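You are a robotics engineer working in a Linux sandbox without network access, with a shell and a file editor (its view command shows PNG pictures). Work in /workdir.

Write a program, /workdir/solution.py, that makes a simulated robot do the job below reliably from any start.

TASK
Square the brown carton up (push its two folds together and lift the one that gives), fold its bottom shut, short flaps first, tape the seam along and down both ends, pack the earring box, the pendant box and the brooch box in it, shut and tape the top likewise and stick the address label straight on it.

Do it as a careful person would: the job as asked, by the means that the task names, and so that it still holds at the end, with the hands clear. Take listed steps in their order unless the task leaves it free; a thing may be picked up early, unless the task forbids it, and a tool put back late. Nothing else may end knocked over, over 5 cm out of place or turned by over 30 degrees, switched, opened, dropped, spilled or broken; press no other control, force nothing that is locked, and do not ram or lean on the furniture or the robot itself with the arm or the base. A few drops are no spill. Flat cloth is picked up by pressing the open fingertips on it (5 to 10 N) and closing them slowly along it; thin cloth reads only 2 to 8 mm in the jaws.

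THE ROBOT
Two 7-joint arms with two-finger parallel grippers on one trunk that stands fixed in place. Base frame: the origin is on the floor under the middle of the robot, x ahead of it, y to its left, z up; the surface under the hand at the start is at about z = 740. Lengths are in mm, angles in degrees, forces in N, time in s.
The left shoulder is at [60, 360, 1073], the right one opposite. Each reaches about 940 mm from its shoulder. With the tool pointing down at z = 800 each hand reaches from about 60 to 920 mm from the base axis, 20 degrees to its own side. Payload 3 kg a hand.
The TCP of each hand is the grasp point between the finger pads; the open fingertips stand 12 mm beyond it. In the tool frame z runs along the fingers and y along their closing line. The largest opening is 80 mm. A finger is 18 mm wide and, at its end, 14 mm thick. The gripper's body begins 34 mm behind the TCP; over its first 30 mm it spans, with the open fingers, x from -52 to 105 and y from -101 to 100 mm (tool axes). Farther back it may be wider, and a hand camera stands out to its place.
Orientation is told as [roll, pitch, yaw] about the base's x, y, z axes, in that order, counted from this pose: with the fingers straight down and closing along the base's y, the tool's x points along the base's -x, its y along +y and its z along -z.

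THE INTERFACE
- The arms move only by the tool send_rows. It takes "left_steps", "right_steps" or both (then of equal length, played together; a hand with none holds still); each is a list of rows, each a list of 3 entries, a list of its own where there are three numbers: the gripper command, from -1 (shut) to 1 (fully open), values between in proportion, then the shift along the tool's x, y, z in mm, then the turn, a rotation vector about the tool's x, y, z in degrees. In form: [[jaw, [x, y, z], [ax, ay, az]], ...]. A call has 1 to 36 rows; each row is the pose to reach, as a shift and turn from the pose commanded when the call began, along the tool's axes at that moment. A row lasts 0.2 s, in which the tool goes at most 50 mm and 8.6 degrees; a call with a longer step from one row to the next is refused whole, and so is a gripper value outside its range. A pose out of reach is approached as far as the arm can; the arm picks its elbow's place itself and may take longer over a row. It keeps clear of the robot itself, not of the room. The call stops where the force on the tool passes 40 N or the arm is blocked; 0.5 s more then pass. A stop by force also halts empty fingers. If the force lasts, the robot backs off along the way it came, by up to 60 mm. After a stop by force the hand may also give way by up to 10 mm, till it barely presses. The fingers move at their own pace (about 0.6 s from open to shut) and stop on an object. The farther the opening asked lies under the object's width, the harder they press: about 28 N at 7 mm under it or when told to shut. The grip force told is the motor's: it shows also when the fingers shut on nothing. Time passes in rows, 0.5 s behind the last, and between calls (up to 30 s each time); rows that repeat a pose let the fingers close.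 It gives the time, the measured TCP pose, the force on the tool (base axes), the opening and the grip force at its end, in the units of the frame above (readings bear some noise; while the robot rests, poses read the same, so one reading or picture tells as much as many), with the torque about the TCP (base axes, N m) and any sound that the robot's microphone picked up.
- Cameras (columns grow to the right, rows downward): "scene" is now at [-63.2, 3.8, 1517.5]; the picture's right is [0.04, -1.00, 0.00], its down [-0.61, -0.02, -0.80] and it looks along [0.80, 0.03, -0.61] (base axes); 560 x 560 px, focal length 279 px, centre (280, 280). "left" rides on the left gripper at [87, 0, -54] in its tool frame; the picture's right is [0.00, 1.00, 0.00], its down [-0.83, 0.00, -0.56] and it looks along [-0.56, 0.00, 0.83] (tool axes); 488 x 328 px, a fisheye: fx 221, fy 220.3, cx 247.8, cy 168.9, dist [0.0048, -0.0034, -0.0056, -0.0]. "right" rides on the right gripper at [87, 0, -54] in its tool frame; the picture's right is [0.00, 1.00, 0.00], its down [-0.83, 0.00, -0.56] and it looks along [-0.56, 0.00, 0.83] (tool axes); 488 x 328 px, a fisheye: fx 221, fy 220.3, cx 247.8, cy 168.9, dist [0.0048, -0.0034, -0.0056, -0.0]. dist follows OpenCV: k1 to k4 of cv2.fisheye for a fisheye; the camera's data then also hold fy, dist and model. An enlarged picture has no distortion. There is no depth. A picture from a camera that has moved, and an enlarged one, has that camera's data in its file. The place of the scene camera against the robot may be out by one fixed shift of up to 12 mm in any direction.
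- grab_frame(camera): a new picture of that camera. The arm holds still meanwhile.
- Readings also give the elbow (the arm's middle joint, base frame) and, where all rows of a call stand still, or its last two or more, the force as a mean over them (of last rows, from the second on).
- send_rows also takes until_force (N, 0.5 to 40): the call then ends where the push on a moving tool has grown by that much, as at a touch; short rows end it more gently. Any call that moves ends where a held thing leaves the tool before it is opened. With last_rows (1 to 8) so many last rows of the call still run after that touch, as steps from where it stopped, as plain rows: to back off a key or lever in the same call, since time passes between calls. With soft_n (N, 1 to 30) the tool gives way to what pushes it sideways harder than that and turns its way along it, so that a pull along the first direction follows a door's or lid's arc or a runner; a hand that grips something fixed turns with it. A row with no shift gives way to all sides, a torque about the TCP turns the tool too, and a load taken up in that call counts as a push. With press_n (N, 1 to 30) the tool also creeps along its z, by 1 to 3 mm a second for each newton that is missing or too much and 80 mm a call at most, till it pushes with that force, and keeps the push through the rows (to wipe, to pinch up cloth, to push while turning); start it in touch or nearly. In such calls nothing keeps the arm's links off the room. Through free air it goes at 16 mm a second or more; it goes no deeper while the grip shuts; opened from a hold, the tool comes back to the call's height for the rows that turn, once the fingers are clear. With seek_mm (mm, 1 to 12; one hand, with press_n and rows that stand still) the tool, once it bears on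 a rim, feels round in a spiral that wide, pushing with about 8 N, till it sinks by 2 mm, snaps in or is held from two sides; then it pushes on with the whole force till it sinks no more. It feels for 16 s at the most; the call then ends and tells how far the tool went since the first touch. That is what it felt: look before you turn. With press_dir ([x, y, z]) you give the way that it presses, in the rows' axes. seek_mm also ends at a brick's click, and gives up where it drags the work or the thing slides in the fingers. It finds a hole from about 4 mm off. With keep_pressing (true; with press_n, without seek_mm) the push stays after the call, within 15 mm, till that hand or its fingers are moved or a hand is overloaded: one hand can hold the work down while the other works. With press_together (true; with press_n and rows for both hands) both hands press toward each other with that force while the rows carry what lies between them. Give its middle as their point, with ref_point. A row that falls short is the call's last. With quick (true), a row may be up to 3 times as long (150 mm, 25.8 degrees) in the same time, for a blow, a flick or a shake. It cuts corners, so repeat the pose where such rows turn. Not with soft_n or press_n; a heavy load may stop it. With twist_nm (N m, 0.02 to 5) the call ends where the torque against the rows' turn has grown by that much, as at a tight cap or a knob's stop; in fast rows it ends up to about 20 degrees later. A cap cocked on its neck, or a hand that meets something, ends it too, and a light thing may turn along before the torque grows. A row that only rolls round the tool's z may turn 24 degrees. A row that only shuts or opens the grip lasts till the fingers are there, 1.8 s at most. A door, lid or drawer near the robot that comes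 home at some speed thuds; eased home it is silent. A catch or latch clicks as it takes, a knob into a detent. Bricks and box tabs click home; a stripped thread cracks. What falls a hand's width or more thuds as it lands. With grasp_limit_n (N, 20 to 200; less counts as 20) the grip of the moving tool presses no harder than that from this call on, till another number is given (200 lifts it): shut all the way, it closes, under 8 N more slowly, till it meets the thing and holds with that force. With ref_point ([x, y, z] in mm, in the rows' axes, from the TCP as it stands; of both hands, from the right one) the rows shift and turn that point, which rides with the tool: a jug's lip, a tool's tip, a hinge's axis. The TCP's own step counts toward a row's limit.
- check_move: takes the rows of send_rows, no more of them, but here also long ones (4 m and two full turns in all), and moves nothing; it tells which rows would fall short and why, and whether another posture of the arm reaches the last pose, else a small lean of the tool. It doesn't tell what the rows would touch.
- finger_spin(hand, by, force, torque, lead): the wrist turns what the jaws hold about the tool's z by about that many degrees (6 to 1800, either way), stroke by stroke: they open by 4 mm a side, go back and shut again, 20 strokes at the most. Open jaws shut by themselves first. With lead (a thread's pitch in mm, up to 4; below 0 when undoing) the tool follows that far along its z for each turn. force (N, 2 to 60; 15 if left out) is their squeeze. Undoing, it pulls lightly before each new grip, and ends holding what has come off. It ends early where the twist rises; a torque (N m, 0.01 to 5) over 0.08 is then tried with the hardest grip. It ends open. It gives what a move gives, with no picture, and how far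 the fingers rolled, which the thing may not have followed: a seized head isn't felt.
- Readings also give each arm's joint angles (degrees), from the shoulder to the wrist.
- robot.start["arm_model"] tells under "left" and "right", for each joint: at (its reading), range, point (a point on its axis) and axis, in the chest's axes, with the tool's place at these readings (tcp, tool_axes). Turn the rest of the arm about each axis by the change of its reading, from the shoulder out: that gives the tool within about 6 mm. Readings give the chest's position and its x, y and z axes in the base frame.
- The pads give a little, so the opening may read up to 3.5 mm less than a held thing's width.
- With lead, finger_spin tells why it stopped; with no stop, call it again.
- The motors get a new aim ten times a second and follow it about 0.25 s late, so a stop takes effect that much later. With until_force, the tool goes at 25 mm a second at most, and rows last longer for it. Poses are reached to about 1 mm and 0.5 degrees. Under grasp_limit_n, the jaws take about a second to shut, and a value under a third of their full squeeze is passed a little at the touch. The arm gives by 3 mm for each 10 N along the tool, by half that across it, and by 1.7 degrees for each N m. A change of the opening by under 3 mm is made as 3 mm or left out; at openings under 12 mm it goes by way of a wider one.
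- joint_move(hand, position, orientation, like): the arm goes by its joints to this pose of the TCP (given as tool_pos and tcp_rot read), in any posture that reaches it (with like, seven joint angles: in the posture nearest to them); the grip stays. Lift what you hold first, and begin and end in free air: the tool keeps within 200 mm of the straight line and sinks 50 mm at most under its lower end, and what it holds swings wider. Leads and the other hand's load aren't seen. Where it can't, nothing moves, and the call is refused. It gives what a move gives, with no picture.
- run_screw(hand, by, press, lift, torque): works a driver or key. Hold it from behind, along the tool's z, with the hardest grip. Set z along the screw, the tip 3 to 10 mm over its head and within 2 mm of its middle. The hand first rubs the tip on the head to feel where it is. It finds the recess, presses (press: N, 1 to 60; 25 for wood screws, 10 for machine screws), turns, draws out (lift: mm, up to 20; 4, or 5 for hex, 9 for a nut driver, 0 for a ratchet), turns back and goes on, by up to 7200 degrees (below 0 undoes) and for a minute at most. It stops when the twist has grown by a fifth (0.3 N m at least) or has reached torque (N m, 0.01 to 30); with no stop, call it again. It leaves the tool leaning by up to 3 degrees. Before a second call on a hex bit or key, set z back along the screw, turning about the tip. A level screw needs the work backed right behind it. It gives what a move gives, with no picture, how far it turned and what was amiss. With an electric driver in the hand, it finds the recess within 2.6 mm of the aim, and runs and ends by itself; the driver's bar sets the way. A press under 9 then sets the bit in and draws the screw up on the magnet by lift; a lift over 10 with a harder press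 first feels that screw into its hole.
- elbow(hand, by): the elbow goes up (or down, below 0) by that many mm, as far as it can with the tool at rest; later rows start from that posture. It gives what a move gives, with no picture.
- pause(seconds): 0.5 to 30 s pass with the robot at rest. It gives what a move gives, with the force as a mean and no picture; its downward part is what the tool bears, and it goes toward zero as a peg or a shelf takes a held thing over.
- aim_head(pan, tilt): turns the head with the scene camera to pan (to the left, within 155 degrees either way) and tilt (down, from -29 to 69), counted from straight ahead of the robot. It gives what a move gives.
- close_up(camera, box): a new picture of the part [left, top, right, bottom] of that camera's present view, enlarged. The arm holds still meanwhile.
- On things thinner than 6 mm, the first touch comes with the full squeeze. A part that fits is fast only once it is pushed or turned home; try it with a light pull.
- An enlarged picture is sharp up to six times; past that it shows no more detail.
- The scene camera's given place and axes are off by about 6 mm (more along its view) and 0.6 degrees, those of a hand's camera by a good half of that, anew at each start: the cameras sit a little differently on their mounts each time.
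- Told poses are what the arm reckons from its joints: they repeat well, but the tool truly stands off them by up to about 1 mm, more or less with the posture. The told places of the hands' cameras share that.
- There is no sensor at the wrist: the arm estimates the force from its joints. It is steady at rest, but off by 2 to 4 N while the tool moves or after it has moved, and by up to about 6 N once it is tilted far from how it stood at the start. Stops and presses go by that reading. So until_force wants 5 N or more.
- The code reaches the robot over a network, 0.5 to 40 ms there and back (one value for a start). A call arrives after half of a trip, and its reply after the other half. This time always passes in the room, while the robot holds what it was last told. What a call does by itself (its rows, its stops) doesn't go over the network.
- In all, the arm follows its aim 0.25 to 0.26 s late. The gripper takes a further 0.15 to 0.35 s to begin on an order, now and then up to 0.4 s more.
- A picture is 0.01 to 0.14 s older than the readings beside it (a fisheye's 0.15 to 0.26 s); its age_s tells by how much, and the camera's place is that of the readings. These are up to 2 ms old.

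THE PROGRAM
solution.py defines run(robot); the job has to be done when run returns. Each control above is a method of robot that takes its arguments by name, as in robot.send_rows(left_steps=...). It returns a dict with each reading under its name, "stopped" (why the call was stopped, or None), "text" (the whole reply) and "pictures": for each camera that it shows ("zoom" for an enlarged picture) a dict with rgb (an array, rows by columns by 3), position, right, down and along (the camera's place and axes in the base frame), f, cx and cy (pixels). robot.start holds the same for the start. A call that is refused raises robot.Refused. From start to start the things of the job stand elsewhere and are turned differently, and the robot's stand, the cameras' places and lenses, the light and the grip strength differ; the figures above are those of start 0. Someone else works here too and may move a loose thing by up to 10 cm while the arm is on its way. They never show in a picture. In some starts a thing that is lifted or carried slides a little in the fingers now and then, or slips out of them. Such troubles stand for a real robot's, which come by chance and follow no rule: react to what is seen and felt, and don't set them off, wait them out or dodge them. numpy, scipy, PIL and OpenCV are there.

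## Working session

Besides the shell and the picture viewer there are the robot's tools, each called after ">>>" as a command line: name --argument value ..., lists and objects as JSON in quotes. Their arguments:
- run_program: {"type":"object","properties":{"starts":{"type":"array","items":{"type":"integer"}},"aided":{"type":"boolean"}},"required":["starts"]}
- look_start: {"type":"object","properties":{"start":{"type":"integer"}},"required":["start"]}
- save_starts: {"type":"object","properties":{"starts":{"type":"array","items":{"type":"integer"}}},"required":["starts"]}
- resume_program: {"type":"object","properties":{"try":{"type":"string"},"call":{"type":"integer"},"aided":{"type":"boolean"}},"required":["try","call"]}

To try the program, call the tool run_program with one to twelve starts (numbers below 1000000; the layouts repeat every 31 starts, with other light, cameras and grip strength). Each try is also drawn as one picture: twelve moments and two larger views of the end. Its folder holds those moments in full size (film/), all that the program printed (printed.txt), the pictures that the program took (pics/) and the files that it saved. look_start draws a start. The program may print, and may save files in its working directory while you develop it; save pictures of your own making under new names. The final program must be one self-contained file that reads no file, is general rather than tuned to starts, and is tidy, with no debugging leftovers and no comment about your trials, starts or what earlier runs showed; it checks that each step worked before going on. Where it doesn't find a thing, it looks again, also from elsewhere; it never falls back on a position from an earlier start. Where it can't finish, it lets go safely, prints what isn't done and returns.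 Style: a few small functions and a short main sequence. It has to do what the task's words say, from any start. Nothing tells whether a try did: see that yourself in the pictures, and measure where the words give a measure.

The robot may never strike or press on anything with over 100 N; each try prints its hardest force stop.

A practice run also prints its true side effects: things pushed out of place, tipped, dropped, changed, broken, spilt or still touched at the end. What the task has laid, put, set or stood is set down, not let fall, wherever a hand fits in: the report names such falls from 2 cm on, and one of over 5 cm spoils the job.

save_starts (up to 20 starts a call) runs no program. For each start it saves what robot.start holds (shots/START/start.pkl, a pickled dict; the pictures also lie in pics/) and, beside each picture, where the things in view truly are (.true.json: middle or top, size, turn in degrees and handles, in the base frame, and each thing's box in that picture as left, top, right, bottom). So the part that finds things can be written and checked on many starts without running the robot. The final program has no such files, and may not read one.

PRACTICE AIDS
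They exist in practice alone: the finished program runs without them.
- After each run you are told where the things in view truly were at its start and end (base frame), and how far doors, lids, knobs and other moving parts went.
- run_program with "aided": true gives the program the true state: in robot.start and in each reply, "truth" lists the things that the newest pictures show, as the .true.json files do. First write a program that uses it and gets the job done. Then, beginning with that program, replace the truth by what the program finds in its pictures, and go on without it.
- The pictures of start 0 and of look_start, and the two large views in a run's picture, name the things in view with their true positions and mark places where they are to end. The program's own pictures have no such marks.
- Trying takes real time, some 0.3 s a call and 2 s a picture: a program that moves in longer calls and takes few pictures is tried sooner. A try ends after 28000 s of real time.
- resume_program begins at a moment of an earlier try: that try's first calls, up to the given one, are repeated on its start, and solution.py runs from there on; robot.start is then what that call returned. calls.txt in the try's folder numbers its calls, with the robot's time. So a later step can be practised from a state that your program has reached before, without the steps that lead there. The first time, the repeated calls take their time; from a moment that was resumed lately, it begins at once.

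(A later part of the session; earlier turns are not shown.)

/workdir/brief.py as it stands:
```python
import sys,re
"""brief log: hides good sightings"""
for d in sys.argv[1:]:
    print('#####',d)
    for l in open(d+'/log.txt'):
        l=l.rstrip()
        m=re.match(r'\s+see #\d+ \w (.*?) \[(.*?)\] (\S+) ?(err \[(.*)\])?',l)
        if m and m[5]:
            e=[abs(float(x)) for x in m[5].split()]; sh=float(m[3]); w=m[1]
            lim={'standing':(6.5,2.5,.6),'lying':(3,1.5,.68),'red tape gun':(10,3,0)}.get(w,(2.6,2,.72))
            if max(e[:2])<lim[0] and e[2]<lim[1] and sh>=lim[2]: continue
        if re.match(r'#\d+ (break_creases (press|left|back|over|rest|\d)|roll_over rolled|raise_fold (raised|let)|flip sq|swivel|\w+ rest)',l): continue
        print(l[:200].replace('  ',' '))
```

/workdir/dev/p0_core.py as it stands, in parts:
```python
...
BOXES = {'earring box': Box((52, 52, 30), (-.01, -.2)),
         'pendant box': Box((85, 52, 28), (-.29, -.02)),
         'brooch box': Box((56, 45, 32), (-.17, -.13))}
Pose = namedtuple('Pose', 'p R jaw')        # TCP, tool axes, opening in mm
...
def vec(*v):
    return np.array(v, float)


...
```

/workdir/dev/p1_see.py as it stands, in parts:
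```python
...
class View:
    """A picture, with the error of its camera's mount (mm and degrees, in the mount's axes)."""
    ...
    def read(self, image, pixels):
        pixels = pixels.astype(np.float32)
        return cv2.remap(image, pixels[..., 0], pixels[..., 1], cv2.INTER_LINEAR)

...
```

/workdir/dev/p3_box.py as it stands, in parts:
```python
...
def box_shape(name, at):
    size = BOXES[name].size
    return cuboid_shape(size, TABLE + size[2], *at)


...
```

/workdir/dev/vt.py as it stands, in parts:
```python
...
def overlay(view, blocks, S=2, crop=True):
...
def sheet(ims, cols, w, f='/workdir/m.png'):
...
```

```bash
cd /workdir; cat >> dev/vt.py <<'E'
exec(open('/workdir/dev/p3_box.py').read())
def load(d):
    V = pickle.load(open(d + '/views.pkl', 'rb'))
    for v in V: v['view'] = View(v['picture'], v['error'], Pose(*v['hand']) if v['hand'] else None)
    return V
def true_box(v, n):
    t = v['truth'].get(n)
    return t and vec(*t['centre'][:2], t['yaw'] + 90 * (n == 'pendant box'))
E
cat > dev/t6.py <<'E'
exec(open('/workdir/dev/vt.py').read())
V=load('runs/058_start1'); ims=[v['picture']['rgb'] for v in V if v['n'] in (61,65)]
V=load('runs/058_start9'); v=[v for v in V if v['n']==73][0]; ims.append(v['picture']['rgb'])
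ims+= [overlay(v['view'], box_shape(n,true_box(v,n)),4) for n in BOXES]
sheet(ims,3,400)
E
python3 dev/t6.py
```

```text
(no output)
```

View /workdir/m.png

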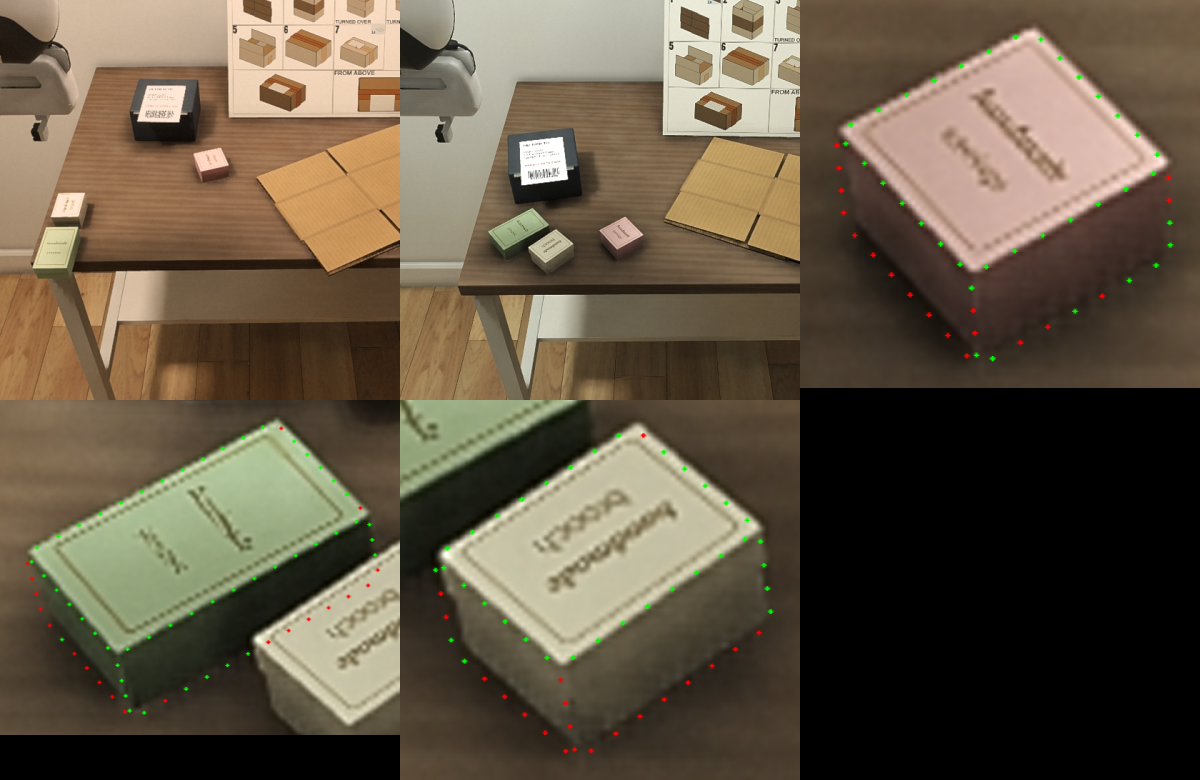

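```bash
cd /workdir; python3 brief.py runs/058_start6 | grep -v "^   (" | cut -c1-170 | tail -n +8; cat dev/p3_box.py | sed -n 1,45p
```

```text
  plan brooch box carry ('left', 0, 25, 2.875) [590. 219.  0.]
  see #35 l brooch box [729 79  0] 0.98 err [-3.1 -0.6 0.9]
  plan pendant box pull ('right', 1, 35, 0) [789.6 -88.4 99. ]
#49 pull_box on lid lF[ 1 -1 0] rF[0 2 3] Lw=2 730,-254,742/-99/0 653,165,755/-102/0 860,-89,754/-171/0 593,220,756/0/0
  plan pendant box carry ('right', 0, 25, 2.875) [740. 135.  0.]
== #75 open_up
#79 raise_fold pushed lF[-2 24 6] rF[ 2 -23 -2] Lw=2 625,-181,742/-91/0
== #85 square_up
#92 break_creases anchored 12.3 lF[ 1 4 -1] rF[-2 -8 22] Lw=82 625,-177,742/-90/0
== #105 stand
#109 stand_up squeezed lF[-2 13 2] rF[ 3 -15  0] Lw=90 626,-179,742/-91/0
#113 roll_over set down lF[ 1 -1 -1] rF[ 1 0 -3] Lw=89 564,-178,866/-90/90
== #115 shut_short_flaps
#119 fold_short_flaps over lF[ 0 -5 3] rF[2 6 0] Lb=165 Lw=89 Rb=167 564,-176,866/-90/90
== #123 turn_seam_ahead
== #131 shut_long_flaps
#134 fold_long_flaps shut lF[0 1 7] rF[ 0 -3 9] Lw=87 634,-105,866/179/90
== #138 tape
#152 hold_long_flaps held lF[-1 0 14] rF[ 1 0 -6] Bt=1 630,-106,866/179/90
#154 tape_seam far end lF[-2 -1 15] rF[ 9 -1 -4] Lw=88 630,-106,867/179/90
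#162 tape_seam on top lF[-1 -1 14] rF[6 2 9] 630,-106,866/179/90 1
#166 tape_seam along lF[ 0 -1 1] rF[2 0 3] Lw=88 630,-105,866/179/90 7
#170 tape_seam near end lF[-1 -1 26] rF[-5 0 -1] Lw=88 631,-106,866/180/90 9
#171 tape_seam cut lF[ 0 -2 26] rF[-7 1 -4] Lw=88 631,-106,866/180/90 9 snap
== #180 turn_upright
  see #181 s pendant box [739 135  1] 0.71 err [-0.7 0.7 0.6]
#188 roll_over set down lF[ 0 -2 0] rF[2 1 0] Lw=88 663,-105,854/-91/92 9 snap
#195 roll_over set down lF[1 0 0] rF[ 2 1 -2] Lw=88 628,-105,792/-2/90 9 snap
== #197 open_wide
#200 spread_long_flaps spread lF[ 0 -4 5] rF[2 2 3] Bt=-96 Ft=-95 Lw=88 627,-104,792/-3/90 9 snap
== #205 turn_for_packing
== #214 pack earring box
#227 lower_in down lF[-1 0 2] rF[0 0 0] Bt=-47 Ft=-47 Lw=88 669,-95,792/-92/90 580,-94,760/-91/0 740,134,754/90/0 593,220,756/0/0 9 snap
#229 lower_in out lF[ 0 -1 -1] rF[0 1 0] Bt=-47 Ft=-47 Lw=88 669,-95,792/-92/90 580,-94,759/-91/0 740,134,754/90/0 593,220,756/0/0 9 snap
== #231 pack pendant box
  see #236 l pendant box [737 134  0] 0.79 err [-3. -0.1 0.5]
#245 lower_in down lF[-1 0 1] rF[-1 0 -3] Bt=-47 Ft=-47 Lw=88 669,-95,792/-92/90 580,-94,759/-91/0 580,-94,789/-91/0 593,220,756/0/0 9 snap
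#247 lower_in out lF[-1 -1 2] rF[ 1 0 -3] Bt=-47 Ft=-47 Lw=88 669,-95,792/-92/90 580,-94,759/-91/0 580,-93,788/-91/0 593,220,756/0/0 9 snap
== #249 pack brooch box
  see #254 l brooch box [590 219  0] 0.98 err [-3.2 -0.7 0.3]
#263 lower_in down lF[-1 0 2] rF[ 1 1 -1] Bt=-47 Ft=-47 Lw=88 669,-95,792/-92/90 580,-94,759/-91/0 580,-93,788/-91/0 579,-94,819/179/0 9 snap
#265 lower_in out lF[-1 -3 1] rF[0 1 0] Bt=-47 Ft=-47 Lw=88 669,-95,792/-92/90 580,-94,759/-91/0 580,-93,788/-91/0 579,-94,818/179/0 9 snap
== #267 shut_short_flaps
#271 fold_short_flaps over lF[-2 -5 3] rF[0 8 2] Ft=-47 Lt=162 Lw=88 Rt=168 670,-92,792/-91/90 9 snap
== #275 turn_seam_ahead
== #284 shut_long_flaps
#287 fold_long_flaps shut lF[-2 11 10] rF[ 1 -3 5] Bt=87 Ft=88 Lt=89 Lw=88 Rt=89 635,-248,792/179/90 9 snap
== #292 tape
#306 hold_long_flaps held lF[-1 0 15] rF[-1 0 -6] Bt=90 Ft=90 Lt=90 Rt=90 636,-252,792/-180/90 9 snap
#308 tape_seam far end lF[-2 1 17] rF[ 9 -1 -7] Bt=90 Ft=90 Lt=90 Rt=90 636,-252,792/-180/90 1
#316 tape_seam on top lF[ 0 0 16] rF[ 4 2 12] Bt=90 Ft=90 Lt=90 Rt=90 636,-252,792/-180/90
#320 tape_seam along lF[1 0 1] rF[ 3 0 -1] Bt=90 Ft=90 Lt=90 Rt=90 636,-252,792/-180/90 6
#324 tape_seam near end lF[-2 1 26] rF[-5 1 -4] Bt=90 Ft=90 Lt=90 Lw=88 Rt=90 637,-253,792/-180/90 9 snap
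#325 tape_seam cut lF[-1 1 26] rF[-6 0 -2] Bt=90 Ft=90 Lt=90 Lw=88 Rt=90 638,-253,792/-180/90 10 snap
  see #334 s standing [ 633 -175  1  86  91  92 100] 0.59 err [-2.9 0.8 0.6]
== #334 stick_label
#339 take_label shut lF[5 0 9] rF[ 0 1 -1] Bt=90 Ft=90 Lt=90 Lw=88 Rt=90 636,-253,792/-180/90 838,36,839/-90/40 10 snap
#340 take_label peeled lF[1 1 2] rF[ 1 0 -2] Bt=90 Ft=90 Lt=90 Lw=88 Rt=90 636,-253,792/-180/90 791,35,879/-90/53 10 snap
#344 lay_label laid lF[-1 4 8] rF[-2 1 19] Bt=90 Ft=90 Lt=90 Lw=88 Rt=90 637,-253,792/-180/90 638,-142,858/-90/0 10 snap
#347 lay_label up lF[ 0 -2 0] rF[1 1 0] Bt=90 Ft=90 Lt=90 Lw=88 Rt=90 637,-253,792/-180/90 633,-143,845/-90/0 10 snap
  see #349 s standing [ 633 -176  1  87  80  91  77] 0.57 err [-3.8 0.6 0.6]


# ------------------------------------------------------------------- boxes

def box_shape(name, at):
    size = BOXES[name].size
    return cuboid_shape(size, TABLE + size[2], *at)


def feeder_shape(label):
    return np.vstack([cuboid_shape(size, FEEDER_TOP, *(label.O + label.X * behind)[:2], bearing(label.X))
                      for size, behind in (((122, 120, 75), 26), ((114, 76, 20), 0))])


def region(x0, x1, y0, y1, top=TABLE + 30):
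    return cuboid_shape((x1 - x0, y1 - y0, 300), top, (x0 + x1) / 2, (y0 + y1) / 2, 0)


def gap(one, other):
    """The least distance between two shapes, below 0 where they overlap."""
    cube = np.array([p for p in product(np.linspace(-1, 1, 7), repeat=3) if np.sort(np.abs(p))[1] == 1])
    return min(distance(a, np.vstack((cube * b[:, None, 4]) @ b[:, :3] + b[:, None, 3])).min()
               for a, b in ((one, other), (other, one)))


def on_box(name, at, grip, slack=22, up=0):
    """The hand's pose at a box, its fingers slack mm wider than the box."""
    size, camera = BOXES[name].size, heading(at[2] + 90 * grip.quarter)
    return Pose(vec(*at[:2], TABLE + size[2] + up - grip.depth),
                axes(leaning(camera, grip.tilt), camera), size[1 - grip.quarter % 2] + slack)


def within_reach(hand, pose):
    wrist = pose.p - pose.R[:, 2] * 210 - vec(60, SIDE[hand] * 360, 1073)
    twist = SIDE[hand] * (swing_and_twist(hand, pose.R)[3] - bearing(wrist))
    return np.linalg.norm(wrist) < 785 and -15 < twist < 280


def possible(name, at, grips, obstacles):
    """Those of the grips that the box fits into, that are within reach and that touch nothing else."""
    for grip in grips:
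        pose = on_box(name, at, grip)
        if pose.jaw <= 80 and within_reach(grip.hand, pose):
            shapes = [hand_shape(pose), hand_shape(shifted(pose, UP * 50)), moved(box_shape(name, at), np.eye(3), UP * 50)]
            if gap(np.vstack(shapes), obstacles) > 6:
```

```bash
cd /workdir && wc -l dev/*.py solution.py aid.py && ls runs | tail -20
```

```text
    64 dev/aid.py
   104 dev/base.py
    22 dev/e1.py
    30 dev/e10.py
     8 dev/e11.py
    41 dev/e12.py
    20 dev/e13.py
    27 dev/e14.py
    11 dev/e15.py
    21 dev/e16.py
    27 dev/e17.py
    26 dev/e18.py
     8 dev/e19.py
    14 dev/e2.py
    18 dev/e20.py
    23 dev/e3.py
    29 dev/e4.py
    27 dev/e5.py
    19 dev/e6.py
    26 dev/e7.py
    27 dev/e8.py
    29 dev/e9.py
     4 dev/flaps.py
     7 dev/gun.py
    15 dev/k1.py
    19 dev/k2.py
    42 dev/kin.py
    21 dev/m1.py
     8 dev/m2.py
    24 dev/m3.py
    18 dev/m4.py
   213 dev/p0_core.py
   410 dev/p1_see.py
   344 dev/p2_do.py
   150 dev/p3_box.py
   199 dev/p4_job.py
     0 dev/stub.py
    15 dev/t1.py
    20 dev/t2.py
    13 dev/t3.py
    17 dev/t4.py
    28 dev/t5.py
     5 dev/t6.py
    24 dev/tools.py
     9 dev/v1.py
    19 dev/vis0.py
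    29 dev/vt.py
  1380 solution.py
  3654 totalwc: aid.py: No such file or directory
```

```bash
cd /workdir && cat dev/p0_core.py
```

```text
import re
from collections import namedtuple
from functools import partial
from itertools import product

import cv2
import numpy as np
from scipy.optimize import least_squares
from scipy.spatial.transform import Rotation

LEFT, RIGHT = 'left', 'right'
SIDE = {LEFT: 1, RIGHT: -1}
EX, EY, UP = np.eye(3)
DOWN = np.diag([-1., 1., -1.])      # tool axes at roll, pitch, yaw = 0
EASY_JOINTS = [0, 0, 0, 130, 0, 50, 0]
TABLE = 740.

# The carton, by its inner faces, on which its creases lie.
CARD, HALF_LENGTH, HALF_WIDTH, HALF_HEIGHT, FLAP, SLOT = 3.5, 110., 75., 50.7, 76.4, 2.75
RIM_BOTTOM_UP, RIM_UPRIGHT = 917., 843.3    # height of the upper long creases
LABEL, FEEDER_TOP = (114, 76, .4), 815.
PACKING_PLACE = 595, -95
PACKING_TILT = 23

Box = namedtuple('Box', 'size tint')        # the tint is counted from the table's
BOXES = {'earring box': Box((52, 52, 30), (-.01, -.2)),
         'pendant box': Box((85, 52, 28), (-.29, -.02)),
         'brooch box': Box((56, 45, 32), (-.17, -.13))}

Pose = namedtuple('Pose', 'p R jaw')        # TCP, tool axes, opening in mm
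Place = namedtuple('Place', 'O X Y')        # a point and two level axes
Grip = namedtuple('Grip', 'hand quarter tilt depth')     # a way to hold a box
Match = namedtuple('Match', 'samples pixels normals weight met')


class Failed(Exception):
    """A step did not work and could not be made good."""


class Stopped(Failed):
    """A move or a grip went wrong; the step may be tried again."""


# ---------------------------------------------------------------- geometry

def vec(*v):
    return np.array(v, float)


def sin(deg):
    return np.sin(np.radians(deg))


def cos(deg):
    return np.cos(np.radians(deg))


def unit(v):
    return np.asarray(v, float) / np.linalg.norm(v)


def heading(deg):
    return vec(cos(deg), sin(deg), 0)


def bearing(v):
    return np.degrees(np.arctan2(v[1], v[0]))


def wrap(deg, period=360):
    return (deg + period / 2) % period - period / 2


def turn(axis, deg):
    return Rotation.from_rotvec(unit(axis) * deg, degrees=True).as_matrix()


def place(x, y, yaw, z=TABLE):
    return Place(vec(x, y, z), heading(yaw), heading(yaw + 90))


def axes(fingers, camera):
    """Tool axes with the fingers along one way and the camera on the side of the other."""
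    z = unit(fingers)
    x = unit(camera - (camera @ z) * z)
    return np.column_stack([x, np.cross(z, x), z])


def leaning(towards, deg):
    """The way of fingers that point down and by deg towards a level direction."""
    return towards * sin(deg) - UP * cos(deg)


def shifted(pose, by):
    return pose._replace(p=pose.p + by)


def swing_and_twist(hand, R):
    """Lean of the tool and bearing of its camera, counted the way round that the wrist can go."""
    axis = np.cross(-UP, R[:, 2])
    swing = axis / (np.linalg.norm(axis) + 1e-9) * np.degrees(np.arccos(np.clip(-R[2, 2], -1, 1)))
    twist = bearing(Rotation.from_rotvec(-swing, degrees=True).apply(R[:, 0]))
    return np.r_[swing, SIDE[hand] * ((SIDE[hand] * twist + 60) % 360 - 60)]


def between(hand, a, b, k):
    s = swing_and_twist(hand, a.R) * (1 - k) + swing_and_twist(hand, b.R) * k
    R = Rotation.from_rotvec(s[:3], degrees=True).as_matrix() @ axes(-UP, heading(s[3]))
    return Pose(a.p + (b.p - a.p) * k, R, a.jaw + (b.jaw - a.jaw) * k)


# -------------------------------------------------------------------- arms

class Arms:
    """Moves the hands through poses given in the base frame."""

    def __init__(self, robot):
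        self.robot = robot
        self.now = dict(robot.start)
        self.aim = {hand: self.measured(hand, self.width(hand)) for hand in SIDE}
        self.holding = dict.fromkeys(SIDE, False)
        self.source = {}        # where a hand took the thing that it carries
        self.heard = ''

    def measured(self, hand, jaw):
        R = Rotation.from_euler('xyz', self.now[hand + '_tcp_rot'], degrees=True).as_matrix() @ DOWN
        return Pose(vec(*self.now[hand + '_tool_pos']), R, jaw)

    def width(self, hand):
        return self.now[hand + '_grip_width']

    def force(self, hand):
        return vec(*self.now[hand + '_contact_force'])

    def rows(self, hand, poses):
        p0, R0, _ = self.aim[hand]
        return [[float(np.clip(jaw / 40 - 1, -1, 1)), (R0.T @ (p - p0)).tolist(),
                 Rotation.from_matrix(R0.T @ R).as_rotvec(degrees=True).tolist()] for p, R, jaw in poses]

    def sample(self, ways, speed, spin):
        """Cuts the hands' ways into rows that pass their waypoints together."""
        last, paths = dict(self.aim), {hand: [] for hand in ways}
        for i in range(max(map(len, ways.values()))):
            goal = {hand: way[min(i, len(way) - 1)] for hand, way in ways.items()}
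            need = max(max(np.linalg.norm(goal[h].p - last[h].p) / speed,
                           np.linalg.norm(swing_and_twist(h, goal[h].R) - swing_and_twist(h, last[h].R)) / spin,
                           abs(goal[h].jaw - last[h].jaw) / 25) for h in ways)
            n = max(1, int(np.ceil(need - 1e-6)))
            for hand in ways:
                paths[hand] += [between(hand, last[hand], goal[hand], k / n) for k in range(1, n + 1)]
            last = goal
        return paths

    def attempt(self, ways, speed=35, spin=6, **options):
        """Takes each hand through its poses (mm and degrees a row); returns why it stopped, or None."""
        ways = {hand: [way] if isinstance(way, Pose) else list(way) for hand, way in ways.items()}
        paths = self.sample(ways, speed, spin)
        while any(paths.values()):
            part = {hand: path[:36] for hand, path in paths.items()}
            reply = self.robot.send_rows(**{h + '_steps': self.rows(h, p) for h, p in part.items()}, **options)
            self.now.update(reply)
            lines = reply['text'].split('\n')
            self.heard += ' '.join(line for line in lines if 'heard' in line)
            stopped = reply['stopped'] or next((line for line in lines if 'out of reach' in line), None)
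            for hand, path in part.items():
                self.aim[hand] = self.measured(hand, path[-1].jaw) if stopped else path[-1]
            done = 36
            if stopped:
                # Card that slides out from between parted fingers was never held: go on.
                parted = re.search(r'row (\d+) \((left|right) hand\): the held thing left', stopped)
                if not parted or self.holding[parted[2]]:
                    return stopped
                done = int(parted[1]) - 1
            paths = {hand: path[done:] for hand, path in paths.items()}
        return None

    def move(self, ways, speed=35, spin=6, **options):
        stopped = self.attempt(ways, speed, spin, **options)
        if stopped:
            raise Stopped('a move was stopped: ' + stopped)

    def shift(self, hand, by, speed=20):
        self.move({hand: shifted(self.aim[hand], by)}, speed)

    def grip(self, hand, jaw):
        """Sets the opening and returns what it reads then."""
        self.aim[hand] = self.aim[hand]._replace(jaw=jaw)
        self.holding[hand] = False
        self.source.pop(hand, None)
        self.attempt({hand: [self.aim[hand]] * 4})
        self.holding[hand] = self.now[hand + '_gripper_force'] > 3
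        return self.width(hand)

    def route(self, hand, goal, height):
        """Up to a height, across, and down to the goal."""
        return [shifted(pose, UP * max(0, height - pose.p[2])) for pose in (self.aim[hand], goal)] + [goal]

    def travel(self, goals, height):
        self.move({hand: self.route(hand, goal, height) for hand, goal in goals.items()})

    def reaches(self, hand, way):
        path = self.sample({hand: way}, 70, 16)[hand]
        path = path[::-int(np.ceil(len(path) / 36))][::-1]
        return 'every row is in reach' in self.robot.check_move(**{hand + '_steps': self.rows(hand, path)})['text']

    def park(self, *hands):
        """Clear of the work and of the head's view of it, with the elbows up."""
        goals = {hand: Pose(vec(540, SIDE[hand] * 400 - 90, 1040), DOWN, 80) for hand in hands or SIDE}
        self.travel(goals, 1000)
        for hand, goal in goals.items():
            if np.abs(np.subtract(self.now[hand + '_joint angles'], EASY_JOINTS)).max() > 45:
                self.now.update(self.robot.joint_move(hand=hand, position=goal.p.tolist(),
                                                      orientation=[0, 0, 0], like=EASY_JOINTS))
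```

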